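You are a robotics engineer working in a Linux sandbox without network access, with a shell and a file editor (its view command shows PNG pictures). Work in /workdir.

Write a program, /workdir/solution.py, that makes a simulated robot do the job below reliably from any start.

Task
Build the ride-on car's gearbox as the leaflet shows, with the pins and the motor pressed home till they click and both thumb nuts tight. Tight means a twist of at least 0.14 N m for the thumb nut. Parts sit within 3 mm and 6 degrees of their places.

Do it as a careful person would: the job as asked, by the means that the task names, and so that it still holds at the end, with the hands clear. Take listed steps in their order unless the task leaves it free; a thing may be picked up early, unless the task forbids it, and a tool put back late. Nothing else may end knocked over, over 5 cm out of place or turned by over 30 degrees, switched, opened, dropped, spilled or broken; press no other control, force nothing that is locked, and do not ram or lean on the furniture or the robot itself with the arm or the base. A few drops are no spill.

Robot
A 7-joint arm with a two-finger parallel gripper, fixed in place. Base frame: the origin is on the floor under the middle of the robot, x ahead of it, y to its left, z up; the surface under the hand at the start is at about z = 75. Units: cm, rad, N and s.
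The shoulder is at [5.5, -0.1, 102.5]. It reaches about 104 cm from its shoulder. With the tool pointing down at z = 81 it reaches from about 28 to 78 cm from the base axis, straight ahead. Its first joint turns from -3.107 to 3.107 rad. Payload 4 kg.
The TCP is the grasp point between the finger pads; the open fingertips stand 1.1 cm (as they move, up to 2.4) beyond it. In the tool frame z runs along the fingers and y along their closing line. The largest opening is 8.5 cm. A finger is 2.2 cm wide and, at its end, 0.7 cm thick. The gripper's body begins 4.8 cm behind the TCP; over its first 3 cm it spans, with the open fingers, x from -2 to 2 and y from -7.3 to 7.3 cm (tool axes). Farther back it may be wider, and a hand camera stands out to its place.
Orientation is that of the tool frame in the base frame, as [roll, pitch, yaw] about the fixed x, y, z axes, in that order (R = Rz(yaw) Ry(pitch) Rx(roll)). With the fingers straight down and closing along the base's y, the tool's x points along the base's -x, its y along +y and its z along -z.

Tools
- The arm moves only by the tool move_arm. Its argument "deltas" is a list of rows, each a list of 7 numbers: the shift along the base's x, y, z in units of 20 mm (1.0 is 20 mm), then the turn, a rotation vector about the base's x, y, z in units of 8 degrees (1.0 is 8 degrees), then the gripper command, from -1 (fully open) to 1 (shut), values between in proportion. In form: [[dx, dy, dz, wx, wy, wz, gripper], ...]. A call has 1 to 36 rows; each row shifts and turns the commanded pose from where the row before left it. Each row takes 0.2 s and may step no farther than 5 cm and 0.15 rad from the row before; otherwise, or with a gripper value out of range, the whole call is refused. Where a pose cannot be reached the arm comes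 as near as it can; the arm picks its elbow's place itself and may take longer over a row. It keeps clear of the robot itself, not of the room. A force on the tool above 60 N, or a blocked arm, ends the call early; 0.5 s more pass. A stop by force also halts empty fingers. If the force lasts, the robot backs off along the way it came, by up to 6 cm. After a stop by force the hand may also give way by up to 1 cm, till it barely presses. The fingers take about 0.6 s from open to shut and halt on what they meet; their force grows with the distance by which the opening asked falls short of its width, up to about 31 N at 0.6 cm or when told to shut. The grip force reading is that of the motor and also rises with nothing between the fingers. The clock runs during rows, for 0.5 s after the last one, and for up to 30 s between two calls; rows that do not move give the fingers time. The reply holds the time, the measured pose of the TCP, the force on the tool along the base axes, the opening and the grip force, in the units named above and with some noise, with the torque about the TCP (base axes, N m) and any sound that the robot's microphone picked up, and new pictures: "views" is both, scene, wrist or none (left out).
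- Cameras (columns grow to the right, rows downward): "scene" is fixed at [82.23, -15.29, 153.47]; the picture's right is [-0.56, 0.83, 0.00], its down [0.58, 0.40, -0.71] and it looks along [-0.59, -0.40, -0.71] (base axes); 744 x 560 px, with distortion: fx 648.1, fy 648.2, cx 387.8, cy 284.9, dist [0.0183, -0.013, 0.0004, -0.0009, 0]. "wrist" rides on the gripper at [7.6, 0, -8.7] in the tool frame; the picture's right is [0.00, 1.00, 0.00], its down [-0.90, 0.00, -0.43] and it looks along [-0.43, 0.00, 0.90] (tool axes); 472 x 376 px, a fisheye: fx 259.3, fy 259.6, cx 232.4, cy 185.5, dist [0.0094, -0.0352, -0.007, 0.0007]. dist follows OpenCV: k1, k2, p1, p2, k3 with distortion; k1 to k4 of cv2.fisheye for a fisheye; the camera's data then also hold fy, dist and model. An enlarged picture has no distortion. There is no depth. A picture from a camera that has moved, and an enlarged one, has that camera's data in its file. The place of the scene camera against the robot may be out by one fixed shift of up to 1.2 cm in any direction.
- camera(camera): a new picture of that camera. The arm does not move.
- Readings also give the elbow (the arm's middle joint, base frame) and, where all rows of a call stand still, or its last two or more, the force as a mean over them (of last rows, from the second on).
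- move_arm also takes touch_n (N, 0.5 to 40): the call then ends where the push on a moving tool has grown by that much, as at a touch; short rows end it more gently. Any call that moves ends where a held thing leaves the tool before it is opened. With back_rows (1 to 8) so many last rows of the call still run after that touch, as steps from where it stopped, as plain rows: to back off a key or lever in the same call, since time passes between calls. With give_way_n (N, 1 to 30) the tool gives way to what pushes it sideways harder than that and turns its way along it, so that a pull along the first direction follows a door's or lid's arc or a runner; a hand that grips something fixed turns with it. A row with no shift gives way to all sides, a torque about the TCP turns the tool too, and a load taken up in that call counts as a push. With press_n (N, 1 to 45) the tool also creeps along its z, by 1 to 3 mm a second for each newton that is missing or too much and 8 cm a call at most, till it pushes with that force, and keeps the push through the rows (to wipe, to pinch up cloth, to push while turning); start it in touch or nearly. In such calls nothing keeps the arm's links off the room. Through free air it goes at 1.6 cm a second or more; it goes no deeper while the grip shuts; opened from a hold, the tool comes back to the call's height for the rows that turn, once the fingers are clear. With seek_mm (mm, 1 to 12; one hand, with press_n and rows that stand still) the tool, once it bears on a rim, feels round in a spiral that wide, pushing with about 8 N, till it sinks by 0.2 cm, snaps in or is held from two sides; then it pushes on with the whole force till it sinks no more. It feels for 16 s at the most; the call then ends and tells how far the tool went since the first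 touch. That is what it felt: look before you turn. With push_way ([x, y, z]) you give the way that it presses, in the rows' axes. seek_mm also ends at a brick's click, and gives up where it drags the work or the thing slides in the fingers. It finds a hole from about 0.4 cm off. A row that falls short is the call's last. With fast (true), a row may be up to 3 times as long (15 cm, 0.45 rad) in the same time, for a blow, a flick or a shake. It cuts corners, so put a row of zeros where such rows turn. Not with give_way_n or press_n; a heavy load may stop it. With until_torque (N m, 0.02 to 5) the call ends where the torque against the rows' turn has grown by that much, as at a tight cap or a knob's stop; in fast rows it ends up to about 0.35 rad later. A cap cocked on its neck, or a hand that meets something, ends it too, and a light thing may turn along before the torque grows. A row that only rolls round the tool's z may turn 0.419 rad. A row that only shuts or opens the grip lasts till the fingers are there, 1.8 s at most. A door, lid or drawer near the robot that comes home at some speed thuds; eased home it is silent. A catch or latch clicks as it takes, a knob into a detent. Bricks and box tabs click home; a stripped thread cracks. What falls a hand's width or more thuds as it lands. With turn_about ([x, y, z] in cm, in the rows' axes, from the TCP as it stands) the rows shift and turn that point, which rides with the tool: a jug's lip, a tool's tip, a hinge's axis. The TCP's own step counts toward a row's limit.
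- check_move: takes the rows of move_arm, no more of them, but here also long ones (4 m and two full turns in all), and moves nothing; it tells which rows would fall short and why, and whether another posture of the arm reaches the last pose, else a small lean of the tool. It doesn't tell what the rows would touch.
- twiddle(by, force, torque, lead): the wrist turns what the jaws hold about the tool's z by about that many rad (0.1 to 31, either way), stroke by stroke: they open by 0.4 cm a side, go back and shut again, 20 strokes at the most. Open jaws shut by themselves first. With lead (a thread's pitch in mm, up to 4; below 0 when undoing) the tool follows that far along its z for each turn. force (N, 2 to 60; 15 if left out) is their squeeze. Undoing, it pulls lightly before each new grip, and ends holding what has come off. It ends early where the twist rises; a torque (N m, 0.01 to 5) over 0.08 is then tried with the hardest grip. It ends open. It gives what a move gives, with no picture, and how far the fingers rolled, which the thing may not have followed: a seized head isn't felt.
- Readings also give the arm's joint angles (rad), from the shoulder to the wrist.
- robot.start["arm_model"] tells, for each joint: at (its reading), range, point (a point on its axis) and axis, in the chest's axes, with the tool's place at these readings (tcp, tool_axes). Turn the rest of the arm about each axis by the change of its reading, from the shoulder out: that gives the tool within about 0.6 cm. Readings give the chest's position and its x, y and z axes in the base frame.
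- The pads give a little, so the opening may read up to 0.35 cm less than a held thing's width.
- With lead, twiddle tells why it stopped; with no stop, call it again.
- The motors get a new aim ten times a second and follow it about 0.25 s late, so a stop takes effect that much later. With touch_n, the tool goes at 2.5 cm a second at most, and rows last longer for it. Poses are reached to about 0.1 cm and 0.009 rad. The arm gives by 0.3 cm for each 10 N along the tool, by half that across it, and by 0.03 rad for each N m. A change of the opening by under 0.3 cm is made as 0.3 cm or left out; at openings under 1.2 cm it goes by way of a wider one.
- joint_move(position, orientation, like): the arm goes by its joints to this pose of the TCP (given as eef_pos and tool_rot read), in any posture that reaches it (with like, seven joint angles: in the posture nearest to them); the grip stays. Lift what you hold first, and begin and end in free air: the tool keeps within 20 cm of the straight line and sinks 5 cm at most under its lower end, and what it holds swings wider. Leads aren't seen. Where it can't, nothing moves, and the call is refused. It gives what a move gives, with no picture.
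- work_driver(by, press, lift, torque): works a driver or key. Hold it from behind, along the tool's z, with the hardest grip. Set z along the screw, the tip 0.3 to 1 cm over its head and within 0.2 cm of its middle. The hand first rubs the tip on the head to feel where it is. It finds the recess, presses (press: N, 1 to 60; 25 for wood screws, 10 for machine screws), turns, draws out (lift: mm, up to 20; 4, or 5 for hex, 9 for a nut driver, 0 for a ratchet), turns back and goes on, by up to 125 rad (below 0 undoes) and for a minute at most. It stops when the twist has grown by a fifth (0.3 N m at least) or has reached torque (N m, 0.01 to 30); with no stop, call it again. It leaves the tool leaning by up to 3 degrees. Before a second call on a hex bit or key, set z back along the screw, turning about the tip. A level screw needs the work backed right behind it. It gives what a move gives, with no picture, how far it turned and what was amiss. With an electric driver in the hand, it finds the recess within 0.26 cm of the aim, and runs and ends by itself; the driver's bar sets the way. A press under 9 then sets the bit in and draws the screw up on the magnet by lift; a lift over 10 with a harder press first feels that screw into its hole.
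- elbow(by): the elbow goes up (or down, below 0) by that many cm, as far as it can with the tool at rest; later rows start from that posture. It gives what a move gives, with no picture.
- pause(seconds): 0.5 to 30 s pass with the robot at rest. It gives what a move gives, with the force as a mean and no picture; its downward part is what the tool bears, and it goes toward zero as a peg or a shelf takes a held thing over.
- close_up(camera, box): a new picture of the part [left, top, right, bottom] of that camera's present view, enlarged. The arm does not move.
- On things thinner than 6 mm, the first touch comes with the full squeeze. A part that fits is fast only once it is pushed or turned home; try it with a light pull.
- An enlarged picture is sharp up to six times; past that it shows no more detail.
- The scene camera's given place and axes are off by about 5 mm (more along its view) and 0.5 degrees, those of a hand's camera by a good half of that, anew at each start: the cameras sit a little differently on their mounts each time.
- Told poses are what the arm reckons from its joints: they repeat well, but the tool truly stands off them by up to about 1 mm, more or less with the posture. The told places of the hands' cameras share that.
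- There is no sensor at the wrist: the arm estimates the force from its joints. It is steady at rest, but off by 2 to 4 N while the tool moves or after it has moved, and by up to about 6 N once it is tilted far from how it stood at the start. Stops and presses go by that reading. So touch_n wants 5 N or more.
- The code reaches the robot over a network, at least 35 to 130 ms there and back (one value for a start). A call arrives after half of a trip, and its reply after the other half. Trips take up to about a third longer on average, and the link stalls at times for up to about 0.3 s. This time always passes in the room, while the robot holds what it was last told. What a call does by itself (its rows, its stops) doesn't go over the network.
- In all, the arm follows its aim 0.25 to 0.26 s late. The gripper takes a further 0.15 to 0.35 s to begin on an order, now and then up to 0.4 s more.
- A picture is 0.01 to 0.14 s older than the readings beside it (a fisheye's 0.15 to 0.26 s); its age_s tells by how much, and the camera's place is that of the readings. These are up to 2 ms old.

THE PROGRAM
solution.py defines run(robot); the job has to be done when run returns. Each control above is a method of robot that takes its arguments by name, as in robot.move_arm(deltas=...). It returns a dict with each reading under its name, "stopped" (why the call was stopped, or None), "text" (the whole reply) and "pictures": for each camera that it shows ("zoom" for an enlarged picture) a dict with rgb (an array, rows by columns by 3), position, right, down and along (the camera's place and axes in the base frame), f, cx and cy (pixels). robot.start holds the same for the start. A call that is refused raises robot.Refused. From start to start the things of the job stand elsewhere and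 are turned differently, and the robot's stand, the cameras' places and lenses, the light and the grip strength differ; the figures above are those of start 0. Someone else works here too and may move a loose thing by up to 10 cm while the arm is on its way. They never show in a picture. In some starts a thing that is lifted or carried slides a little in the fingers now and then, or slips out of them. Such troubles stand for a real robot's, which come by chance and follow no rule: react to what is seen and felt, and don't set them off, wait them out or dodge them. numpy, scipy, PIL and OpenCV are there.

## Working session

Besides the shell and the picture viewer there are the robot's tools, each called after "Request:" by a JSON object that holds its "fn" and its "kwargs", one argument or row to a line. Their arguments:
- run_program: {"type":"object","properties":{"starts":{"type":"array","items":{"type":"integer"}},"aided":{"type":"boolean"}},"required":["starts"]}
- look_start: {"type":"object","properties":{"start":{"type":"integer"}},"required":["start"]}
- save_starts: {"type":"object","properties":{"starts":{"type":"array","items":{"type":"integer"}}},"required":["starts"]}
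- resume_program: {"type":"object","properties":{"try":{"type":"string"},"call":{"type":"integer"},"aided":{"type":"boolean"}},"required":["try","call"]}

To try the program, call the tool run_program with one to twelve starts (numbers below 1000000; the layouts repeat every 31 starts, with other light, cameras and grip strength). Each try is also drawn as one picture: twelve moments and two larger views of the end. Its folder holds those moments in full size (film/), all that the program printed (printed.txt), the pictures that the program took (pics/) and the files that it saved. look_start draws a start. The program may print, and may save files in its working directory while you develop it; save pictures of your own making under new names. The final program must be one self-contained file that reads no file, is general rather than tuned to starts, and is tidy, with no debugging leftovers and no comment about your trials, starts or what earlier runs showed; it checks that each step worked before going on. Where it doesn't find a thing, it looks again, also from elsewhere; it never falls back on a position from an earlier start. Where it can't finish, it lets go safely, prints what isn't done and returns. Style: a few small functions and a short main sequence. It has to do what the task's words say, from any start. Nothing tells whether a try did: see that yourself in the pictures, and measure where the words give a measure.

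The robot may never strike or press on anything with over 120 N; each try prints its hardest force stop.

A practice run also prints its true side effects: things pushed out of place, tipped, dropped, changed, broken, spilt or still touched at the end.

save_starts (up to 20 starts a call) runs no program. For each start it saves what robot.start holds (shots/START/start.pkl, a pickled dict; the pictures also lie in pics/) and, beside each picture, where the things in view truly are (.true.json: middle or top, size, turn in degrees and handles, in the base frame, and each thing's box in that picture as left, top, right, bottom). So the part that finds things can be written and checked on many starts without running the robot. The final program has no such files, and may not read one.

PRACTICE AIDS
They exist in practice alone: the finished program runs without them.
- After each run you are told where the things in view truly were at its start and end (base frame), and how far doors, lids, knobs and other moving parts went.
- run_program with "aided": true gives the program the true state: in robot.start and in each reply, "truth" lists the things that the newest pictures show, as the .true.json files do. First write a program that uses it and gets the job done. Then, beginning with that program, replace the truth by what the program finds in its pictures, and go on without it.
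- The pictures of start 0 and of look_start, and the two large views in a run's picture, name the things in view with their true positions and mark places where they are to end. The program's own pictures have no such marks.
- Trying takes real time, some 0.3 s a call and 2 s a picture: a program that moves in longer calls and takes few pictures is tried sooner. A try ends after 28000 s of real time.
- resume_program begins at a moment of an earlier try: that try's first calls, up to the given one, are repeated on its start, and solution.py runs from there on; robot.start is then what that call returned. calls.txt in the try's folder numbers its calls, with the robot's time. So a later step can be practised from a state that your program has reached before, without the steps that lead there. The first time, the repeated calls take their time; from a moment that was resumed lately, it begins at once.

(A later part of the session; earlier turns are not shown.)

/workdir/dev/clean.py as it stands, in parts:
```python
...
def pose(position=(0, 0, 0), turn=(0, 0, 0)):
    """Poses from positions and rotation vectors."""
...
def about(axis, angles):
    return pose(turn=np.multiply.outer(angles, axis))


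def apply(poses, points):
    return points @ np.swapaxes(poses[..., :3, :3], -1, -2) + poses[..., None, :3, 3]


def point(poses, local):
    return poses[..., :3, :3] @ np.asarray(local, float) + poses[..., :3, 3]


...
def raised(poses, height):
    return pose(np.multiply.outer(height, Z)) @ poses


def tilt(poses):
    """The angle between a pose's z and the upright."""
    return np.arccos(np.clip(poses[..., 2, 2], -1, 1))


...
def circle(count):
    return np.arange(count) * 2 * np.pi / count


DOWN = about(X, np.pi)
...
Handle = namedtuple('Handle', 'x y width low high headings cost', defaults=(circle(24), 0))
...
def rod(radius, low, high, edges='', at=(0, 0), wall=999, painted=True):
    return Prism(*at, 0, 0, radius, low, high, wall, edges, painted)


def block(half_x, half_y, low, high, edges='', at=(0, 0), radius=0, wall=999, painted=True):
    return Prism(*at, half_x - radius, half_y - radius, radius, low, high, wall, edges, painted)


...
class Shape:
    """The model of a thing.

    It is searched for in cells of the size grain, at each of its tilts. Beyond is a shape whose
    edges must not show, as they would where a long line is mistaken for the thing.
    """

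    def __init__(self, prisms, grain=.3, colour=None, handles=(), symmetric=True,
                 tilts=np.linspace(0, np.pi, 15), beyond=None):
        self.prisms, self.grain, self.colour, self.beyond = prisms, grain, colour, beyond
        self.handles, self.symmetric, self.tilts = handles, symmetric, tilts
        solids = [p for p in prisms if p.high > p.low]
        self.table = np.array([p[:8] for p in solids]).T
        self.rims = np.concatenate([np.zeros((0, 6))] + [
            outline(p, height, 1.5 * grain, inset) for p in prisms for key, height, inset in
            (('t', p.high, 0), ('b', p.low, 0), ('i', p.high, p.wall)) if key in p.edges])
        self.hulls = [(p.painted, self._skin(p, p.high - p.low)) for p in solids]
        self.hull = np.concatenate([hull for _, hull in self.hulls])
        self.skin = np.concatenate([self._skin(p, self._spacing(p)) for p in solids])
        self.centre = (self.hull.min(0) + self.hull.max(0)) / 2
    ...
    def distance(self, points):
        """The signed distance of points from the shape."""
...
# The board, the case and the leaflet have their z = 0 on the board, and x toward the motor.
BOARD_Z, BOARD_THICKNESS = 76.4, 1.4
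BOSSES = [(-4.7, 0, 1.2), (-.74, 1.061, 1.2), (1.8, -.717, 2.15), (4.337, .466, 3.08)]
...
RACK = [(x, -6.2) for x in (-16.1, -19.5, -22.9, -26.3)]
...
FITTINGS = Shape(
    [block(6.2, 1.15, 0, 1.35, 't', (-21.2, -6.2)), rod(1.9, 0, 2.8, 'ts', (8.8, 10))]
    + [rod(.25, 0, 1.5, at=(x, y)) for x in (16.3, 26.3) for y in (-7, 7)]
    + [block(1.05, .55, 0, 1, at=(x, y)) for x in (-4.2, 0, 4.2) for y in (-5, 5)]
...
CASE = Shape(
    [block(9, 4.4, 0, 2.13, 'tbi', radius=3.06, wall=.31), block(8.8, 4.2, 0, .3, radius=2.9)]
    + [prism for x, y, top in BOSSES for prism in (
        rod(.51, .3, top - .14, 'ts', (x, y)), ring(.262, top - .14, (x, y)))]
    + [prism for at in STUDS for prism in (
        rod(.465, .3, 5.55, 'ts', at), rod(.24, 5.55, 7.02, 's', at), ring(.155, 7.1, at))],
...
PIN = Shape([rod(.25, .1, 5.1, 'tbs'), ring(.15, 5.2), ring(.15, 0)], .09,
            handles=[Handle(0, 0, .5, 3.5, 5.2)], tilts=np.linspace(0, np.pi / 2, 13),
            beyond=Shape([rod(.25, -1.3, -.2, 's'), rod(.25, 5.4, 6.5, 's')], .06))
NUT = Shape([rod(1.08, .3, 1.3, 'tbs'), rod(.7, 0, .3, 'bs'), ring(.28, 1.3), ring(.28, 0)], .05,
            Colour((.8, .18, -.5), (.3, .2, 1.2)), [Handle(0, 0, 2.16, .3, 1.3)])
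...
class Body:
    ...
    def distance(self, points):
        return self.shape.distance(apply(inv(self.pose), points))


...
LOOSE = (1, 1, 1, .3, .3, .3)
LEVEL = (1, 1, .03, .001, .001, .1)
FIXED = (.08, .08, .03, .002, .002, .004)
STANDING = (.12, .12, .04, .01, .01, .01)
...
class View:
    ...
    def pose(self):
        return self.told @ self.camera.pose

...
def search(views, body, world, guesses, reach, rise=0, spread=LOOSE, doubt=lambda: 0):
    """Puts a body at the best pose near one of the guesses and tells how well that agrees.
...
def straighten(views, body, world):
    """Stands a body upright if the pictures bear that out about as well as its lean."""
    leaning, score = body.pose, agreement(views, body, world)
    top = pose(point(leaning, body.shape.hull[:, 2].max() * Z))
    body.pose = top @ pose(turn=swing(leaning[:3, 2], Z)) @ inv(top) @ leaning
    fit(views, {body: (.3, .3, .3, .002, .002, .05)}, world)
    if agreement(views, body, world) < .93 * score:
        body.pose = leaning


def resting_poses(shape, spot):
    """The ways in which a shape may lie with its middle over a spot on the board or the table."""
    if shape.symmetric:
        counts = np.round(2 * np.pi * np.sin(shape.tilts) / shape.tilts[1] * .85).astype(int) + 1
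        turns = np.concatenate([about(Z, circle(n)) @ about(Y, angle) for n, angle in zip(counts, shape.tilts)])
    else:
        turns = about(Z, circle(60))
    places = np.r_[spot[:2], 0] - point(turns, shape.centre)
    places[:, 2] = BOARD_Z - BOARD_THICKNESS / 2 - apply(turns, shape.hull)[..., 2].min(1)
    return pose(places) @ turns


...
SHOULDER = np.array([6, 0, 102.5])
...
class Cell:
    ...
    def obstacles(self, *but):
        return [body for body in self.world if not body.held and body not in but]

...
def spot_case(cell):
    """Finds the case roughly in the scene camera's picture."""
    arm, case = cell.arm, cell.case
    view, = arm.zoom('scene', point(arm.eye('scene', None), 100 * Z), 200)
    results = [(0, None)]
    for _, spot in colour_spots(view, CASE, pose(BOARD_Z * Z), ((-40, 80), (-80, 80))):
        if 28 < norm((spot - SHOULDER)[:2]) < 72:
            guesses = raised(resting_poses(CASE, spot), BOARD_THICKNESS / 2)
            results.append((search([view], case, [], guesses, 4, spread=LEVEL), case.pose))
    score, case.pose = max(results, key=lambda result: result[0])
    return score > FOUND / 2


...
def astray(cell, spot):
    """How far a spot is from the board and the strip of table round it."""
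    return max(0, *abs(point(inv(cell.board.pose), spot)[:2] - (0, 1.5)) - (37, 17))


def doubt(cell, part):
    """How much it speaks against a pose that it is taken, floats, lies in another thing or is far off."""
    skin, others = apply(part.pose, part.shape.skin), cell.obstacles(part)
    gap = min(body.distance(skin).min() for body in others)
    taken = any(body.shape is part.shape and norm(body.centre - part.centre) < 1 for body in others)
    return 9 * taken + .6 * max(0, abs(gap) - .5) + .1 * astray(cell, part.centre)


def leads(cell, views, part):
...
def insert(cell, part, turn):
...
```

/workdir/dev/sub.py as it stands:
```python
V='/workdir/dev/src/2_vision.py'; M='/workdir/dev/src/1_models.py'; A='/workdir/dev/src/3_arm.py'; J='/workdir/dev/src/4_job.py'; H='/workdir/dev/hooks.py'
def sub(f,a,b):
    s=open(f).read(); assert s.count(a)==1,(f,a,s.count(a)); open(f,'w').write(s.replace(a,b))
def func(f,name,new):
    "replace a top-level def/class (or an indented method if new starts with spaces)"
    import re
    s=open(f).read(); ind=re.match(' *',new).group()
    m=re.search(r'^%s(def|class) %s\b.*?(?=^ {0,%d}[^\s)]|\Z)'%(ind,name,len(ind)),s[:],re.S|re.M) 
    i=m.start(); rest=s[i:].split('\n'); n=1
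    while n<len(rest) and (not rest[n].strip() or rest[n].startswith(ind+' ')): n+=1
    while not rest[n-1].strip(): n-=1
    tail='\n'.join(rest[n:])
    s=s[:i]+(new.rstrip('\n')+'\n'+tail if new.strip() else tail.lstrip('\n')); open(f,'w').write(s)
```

View /tmp/v.png

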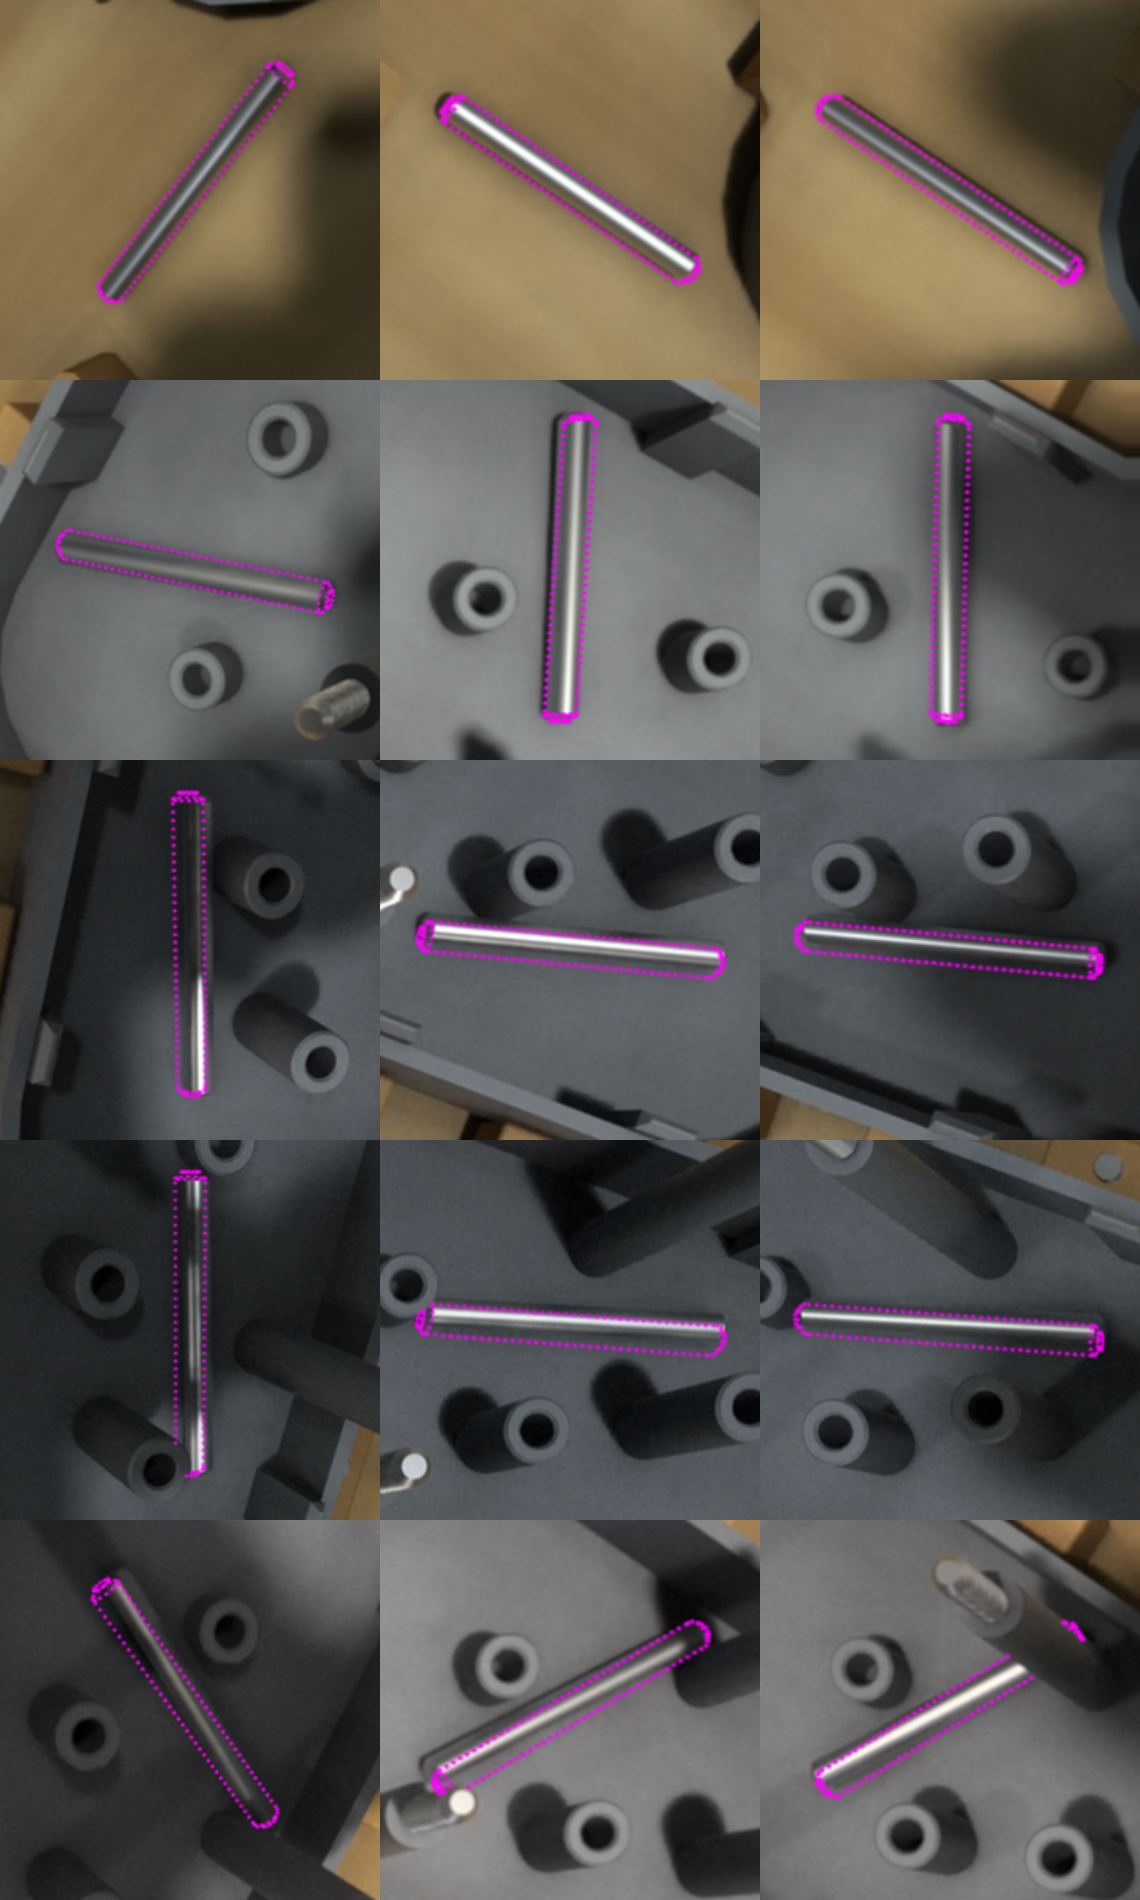

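```bash
cd /workdir/dev; cat > /tmp/e4.py <<'EOF'
import sys; sys.path.insert(0,'/workdir/dev')
from sub import *
sub(M,'''    It is searched for in cells of the size grain, at each of its tilts. Beyond is a shape whose
    edges must not show, as they would where a long line is mistaken for the thing.
    """

    def __init__(self, prisms, grain=.3, colour=None, handles=(), symmetric=True,
                 tilts=np.linspace(0, np.pi, 15), beyond=None):
        self.prisms, self.grain, self.colour, self.beyond = prisms, grain, colour, beyond
        self.handles, self.symmetric, self.tilts = handles, symmetric, tilts
''','''    It is searched for in cells of the size grain. Beyond is a shape whose edges must not show,
    as they would where a long line is mistaken for the thing.
    """

    def __init__(self, prisms, grain=.3, colour=None, handles=(), symmetric=True, beyond=None):
        self.prisms, self.grain, self.colour = prisms, grain, colour
        self.handles, self.symmetric, self.beyond = handles, symmetric, beyond
''')
sub(M,""" .09,
            handles=[Handle(0, 0, .5, 3.5, 5.2)], tilts=np.linspace(0, np.pi / 2, 13),
""",""" .06,
            handles=[Handle(0, 0, .5, 3.5, 5.2)],
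""")
sub(M,"""    [block(6.2, 1.15, 0, 1.35, 't', (-21.2, -6.2)), rod(1.9, 0, 2.8, 'ts', (8.8, 10))]
""","""    [block(6.2, 1.15, 0, 1.35, 't', (-21.2, -6.2), wall=.9), rod(1.9, 0, 2.8, 'ts', (8.8, 10))]
    + [rod(1.1, 0, 1.35, at=hole, wall=.85) for hole in RACK]
""")
sub(M,"rod(.51, .3, top - .14, 'ts', (x, y))","rod(.51, .3, top - .14, 'ts', (x, y), wall=.26)")
func(V,'resting_poses','''def attitudes(tilts, count):
    """Turns that tilt an axis by each of these degrees, in up to count directions."""
    return np.concatenate([about(Z, circle(round(count * np.sin(angle)) or 1)) @ about(Y, angle)
                           for angle in np.radians(tilts)])


def resting(shape, turns, spot, level):
    """A shape's poses with its middle over a spot and its lowest point so far above the board."""
    places = np.r_[spot[:2], 0] - point(turns, shape.centre)
    places[:, 2] = BOARD_Z + level - apply(turns, shape.hull)[..., 2].min(1)
    return pose(places) @ turns
''')
sub(V,"FIXED = (","UPRIGHT = (.3, .3, .3, .002, .002, .05)\nFIXED = (")
sub(V,"{body: (.3, .3, .3, .002, .002, .05)}","{body: UPRIGHT}")
sub(V,"LEVEL = (1, 1, .03,","LEVEL = (1, 1, .02,")
sub(J,"guesses = raised(resting_poses(CASE, spot), BOARD_THICKNESS / 2)","guesses = resting(CASE, about(Z, circle(60)), spot, 0)")
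func(J,'examine','''def ways_to_rest(cell, part, spot, reach):
    """Sets of guesses at a part's pose near a spot, each with the rise and the spread it allows."""
    shape, rise = part.shape, 1
    if (abs(point(inv(cell.case.pose), spot)[:2]) < np.add((8.5, 4), reach)).all():
        rise = 2.3 if shape is PIN else 4.8
    if shape is PIN:
        for level in (-BOARD_THICKNESS, 0, CASE_FLOOR):
            yield resting(shape, attitudes([90], 144)[:72], spot, level), 0, LEVEL
        yield resting(shape, attitudes([0], 1), spot, rise - 1), rise, UPRIGHT
        turns = attitudes(np.arange(7, 85, 7), 48)
    else:
        turns = attitudes(np.linspace(0, 180, 15), 24) if shape.symmetric else about(Z, circle(60))
    yield resting(shape, turns, spot, rise - 1.6), rise, LOOSE


def examine(cell, part, views, spot, reaches):
    """Searches pictures for a part near a spot, on the bench or on top of the gearbox."""
    for reach in reaches:
        results = [(search(views, part, cell.world, guesses, reach, rise, spread, lambda: doubt(cell, part)),
                    part.pose) for guesses, rise, spread in ways_to_rest(cell, part, spot, reach)]
        score, part.pose = max(results, key=lambda result: result[0])
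        spot = part.centre
    if part.shape is PIN and part.pose[:3, 2] @ (SHOULDER + 90 * Z - spot) < 0:
        part.pose = part.pose @ pose(2 * PIN.centre) @ DOWN     # its two ends are alike
    return score
''')
func(J,'doubt','''def doubt(cell, part):
    """How much it speaks against a pose that it is taken, floats, lies in another thing or is far off."""
    skin, others = apply(part.pose, part.shape.skin), cell.obstacles(part)
    gap = min(body.distance(skin).min() for body in others)
    taken = any(body.shape is part.shape and norm(body.centre - part.centre) < 1 for body in others)
    slack, leaning = (.15, abs(np.sin(2 * tilt(part.pose))) > .03) if part.shape is PIN else (.5, False)
    return 9 * taken + .3 * max(0, abs(gap) / slack - 1) + .25 * leaning + .1 * astray(cell, part.centre)
''')
sub(M,"BOARD_Z, BOARD_THICKNESS = 76.4, 1.4","BOARD_Z, BOARD_THICKNESS, CASE_FLOOR = 76.4, 1.4, .3")
sub(M,"block(8.8, 4.2, 0, .3, radius=2.9)","block(8.8, 4.2, 0, CASE_FLOOR, radius=2.9)")
EOF
python3 /tmp/e4.py; time (OMP_NUM_THREADS=1 python3 b_find.py 019 'pin' -p -v) 2>&1 | tail -60
```

```text
ok  start0 f024 pin 1 pos  t0 s0.94 d0.00 e0.05 0deg [-16.1, -6.1, 2.6] t0
ok  start0 f040 pin 2 pos  t0 s1.02 d0.00 e0.02 0deg [-19.6, -6.3, 2.6] t0
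ok  start0 f053 pin 3 pos  t0 s1.03 d0.00 e0.03 0deg [-23.0, -6.2, 2.6] t0
ok  start0 f057 pin 3 pos  t90 s1.66 d0.00 e0.03 0deg [-11.5, -4.3, 0.2] t90
ok  start2 f023 pin 1 pos  t0 s1.10 d0.00 e0.06 0deg [-16.1, -6.2, 2.6] t0
ok  start2 f038 pin 1 pos  t3 s1.18 d0.25 e0.07 0deg [-4.9, 1.1, 2.8] t3
BAD start2 f039 pin 1 pos tile t3 s1.09 d0.00 e13.53 87deg [8.4, 0.3, 0.5] t90
ok  start2 f041 pin 1 neg   s0.56 d0.01 e0.00 0deg [4.6, -4.0, 1.3] t89
ok  start2 f043 pin 1 neg   s0.69 d0.25 e0.00 0deg [2.6, -4.1, 0.7] t80
ok  start2 f052 pin 1 neg   s0.79 d0.25 e0.00 0deg [-1.8, -4.8, 2.9] t30
ok  start3 f026 pin 1 pos  t0 s1.03 d0.00 e0.13 0deg [-16.2, -6.1, 2.6] t0
BAD start3 f040 pin 1 pos  t16 s1.12 d0.25 e0.41 3deg [-4.8, 0.6, 3.5] t13
ok  start3 f097 pin 1 pos  t90 s1.41 d0.00 e0.12 0deg [-3.7, 1.2, 0.6] t90
ok  start5 f046 pin 1 pos  t0 s1.05 d0.00 e0.22 0deg [-16.2, -6.2, 2.5] t0
ok  start5 f059 pin 2 pos  t0 s1.06 d0.00 e0.24 0deg [-19.6, -6.2, 2.5] t0
ok  start5 f072 pin 3 pos  t0 s0.99 d0.00 e0.24 0deg [-23.0, -6.2, 2.6] t0
ok  start5 f085 pin 3 pos  t90 s1.13 d0.00 e0.21 0deg [3.3, -1.1, 0.5] t90
ok  start6 f028 pin 1 pos  t0 s1.03 d0.12 e0.06 0deg [-16.1, -6.2, 2.5] t0
ok  start6 f042 pin 1 pos  t1 s1.14 d0.04 e0.06 1deg [-4.7, 0.1, 3.7] t0
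BAD start6 f055 pin 1 pos  t0 s0.24 d0.00 e4.26 90deg [-3.2, 0.9, 0.2] t90
BAD start6 f238 pin 1 pos tile t2 s0.51 d0.00 e7.71 88deg [0.5, -2.1, 0.2] t90
BAD start6 f244 pin 1 neg tile  s1.07 d0.25 e0.00 0deg [-7.8, -11.3, 2.1] t35
BAD start6 f246 pin 1 neg   s0.77 d0.00 e0.00 0deg [-6.2, -11.2, 0.2] t90
BAD start6 f249 pin 1 neg   s0.93 d0.00 e0.00 0deg [-5.7, -10.5, 0.5] t90
BAD start6 f251 pin 1 neg   s0.90 d0.00 e0.00 0deg [-5.7, -10.5, 0.5] t90
BAD start6 f254 pin 1 neg   s0.87 d0.00 e0.00 0deg [-5.1, -10.5, 0.5] t90
ok  start7 f026 pin 1 pos  t0 s0.91 d0.00 e0.08 0deg [-16.1, -6.2, 2.5] t0
ok  start7 f041 pin 2 pos  t0 s0.99 d0.00 e0.10 1deg [-19.6, -6.2, 2.5] t1
ok  start7 f054 pin 3 pos  t0 s1.00 d0.00 e0.09 1deg [-23.0, -6.2, 2.5] t1
ok  start7 f067 pin 4 pos  t0 s0.97 d0.00 e0.09 0deg [-26.3, -6.1, 2.5] t0
ok  start8 f026 pin 1 pos  t0 s1.25 d0.00 e0.03 0deg [-16.1, -6.2, 2.6] t0
BAD start8 f040 pin 1 pos  t8 s0.51 d0.00 e1.11 8deg [-5.0, 0.1, 3.0] t0
BAD start8 f053 pin 1 pos  t26 s0.68 d0.25 e3.59 31deg [-5.9, 1.3, 1.4] t57
ok  start8 f110 pin 2 pos  t0 s1.25 d0.00 e0.05 0deg [-19.5, -6.3, 2.4] t0
ok  start9 f025 pin 1 pos  t0 s1.13 d0.00 e0.06 0deg [-16.1, -6.2, 2.5] t0
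ok  start9 f038 pin 2 pos  t0 s1.12 d0.00 e0.03 0deg [-19.5, -6.2, 2.6] t0
ok  start9 f053 pin 2 pos  t90 s1.15 d0.00 e0.06 0deg [2.3, 1.8, 0.5] t90
ok  start9 f063 pin 2 pos tile t90 s1.32 d0.00 e0.05 0deg [2.3, 1.8, 0.5] t90
ok  start11 f034 pin 1 pos  t0 s0.94 d0.00 e0.05 0deg [-16.1, -6.2, 2.6] t0
ok  start11 f051 pin 2 pos  t0 s1.10 d0.00 e0.03 0deg [-19.6, -6.1, 2.5] t0
ok  start11 f064 pin 2 pos  t90 s1.11 d0.00 e0.11 0deg [0.5, 1.4, 0.5] t90
ok  start11 f069 pin 2 pos tile t90 s1.26 d0.00 e0.10 0deg [0.4, 1.3, 0.5] t90
ok  start11 f073 pin 2 neg   s0.37 d0.00 e0.00 0deg [8.7, -0.3, 0.5] t90
BAD start11 f074 pin 2 neg tile  s0.96 d0.00 e0.00 0deg [-3.4, -13.8, 0.2] t90
BAD start11 f076 pin 2 neg   s0.81 d0.00 e0.00 0deg [-3.0, -13.9, 0.1] t90
BAD start11 f077 pin 2 neg tile  s1.08 d0.08 e0.00 0deg [-1.6, 18.2, -1.2] t90
BAD start11 f079 pin 2 neg   s0.68 d0.00 e0.00 0deg [-1.5, 18.1, -1.2] t90
BAD start11 f081 pin 2 neg   s0.69 d0.00 e0.00 0deg [-1.4, 18.1, -1.2] t90
BAD start11 f083 pin 2 neg   s0.66 d0.00 e0.00 0deg [-1.6, 18.1, -1.2] t90
BAD start11 f085 pin 2 neg   s0.66 d0.00 e0.00 0deg [-1.4, 18.1, -1.2] t90
ok  start13 f031 pin 1 pos  t0 s1.00 d0.00 e0.12 0deg [-16.1, -6.2, 2.7] t0
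ok  start13 f045 pin 2 pos  t0 s1.15 d0.00 e0.10 0deg [-19.5, -6.2, 2.6] t0
ok  start13 f058 pin 3 pos  t0 s1.09 d0.00 e0.10 0deg [-22.9, -6.2, 2.5] t0
ok  start13 f073 pin 4 pos  t0 s1.01 d0.00 e0.10 0deg [-26.3, -6.2, 2.5] t0
ok  start15 f026 pin 1 pos  t0 s0.84 d0.00 e0.12 0deg [-16.1, -6.2, 2.5] t0
BAD start15 f040 pin 1 pos  t9 s0.54 d0.25 e1.58 2deg [-4.6, -0.0, 2.4] t11
BAD start15 f078 pin 1 pos  t7 s0.39 d0.00 e4.51 83deg [-5.0, -1.8, 0.5] t90
('pin', 'neg') 16 bad 12 score min 0.37 med 0.73 max 1.00 13.9s
('pin', 'pos') 41 bad 8 score min 0.24 med 1.03 max 1.66 12.5s
real	6m9.559s
user	12m9.721s
sys	0m1.884s
```

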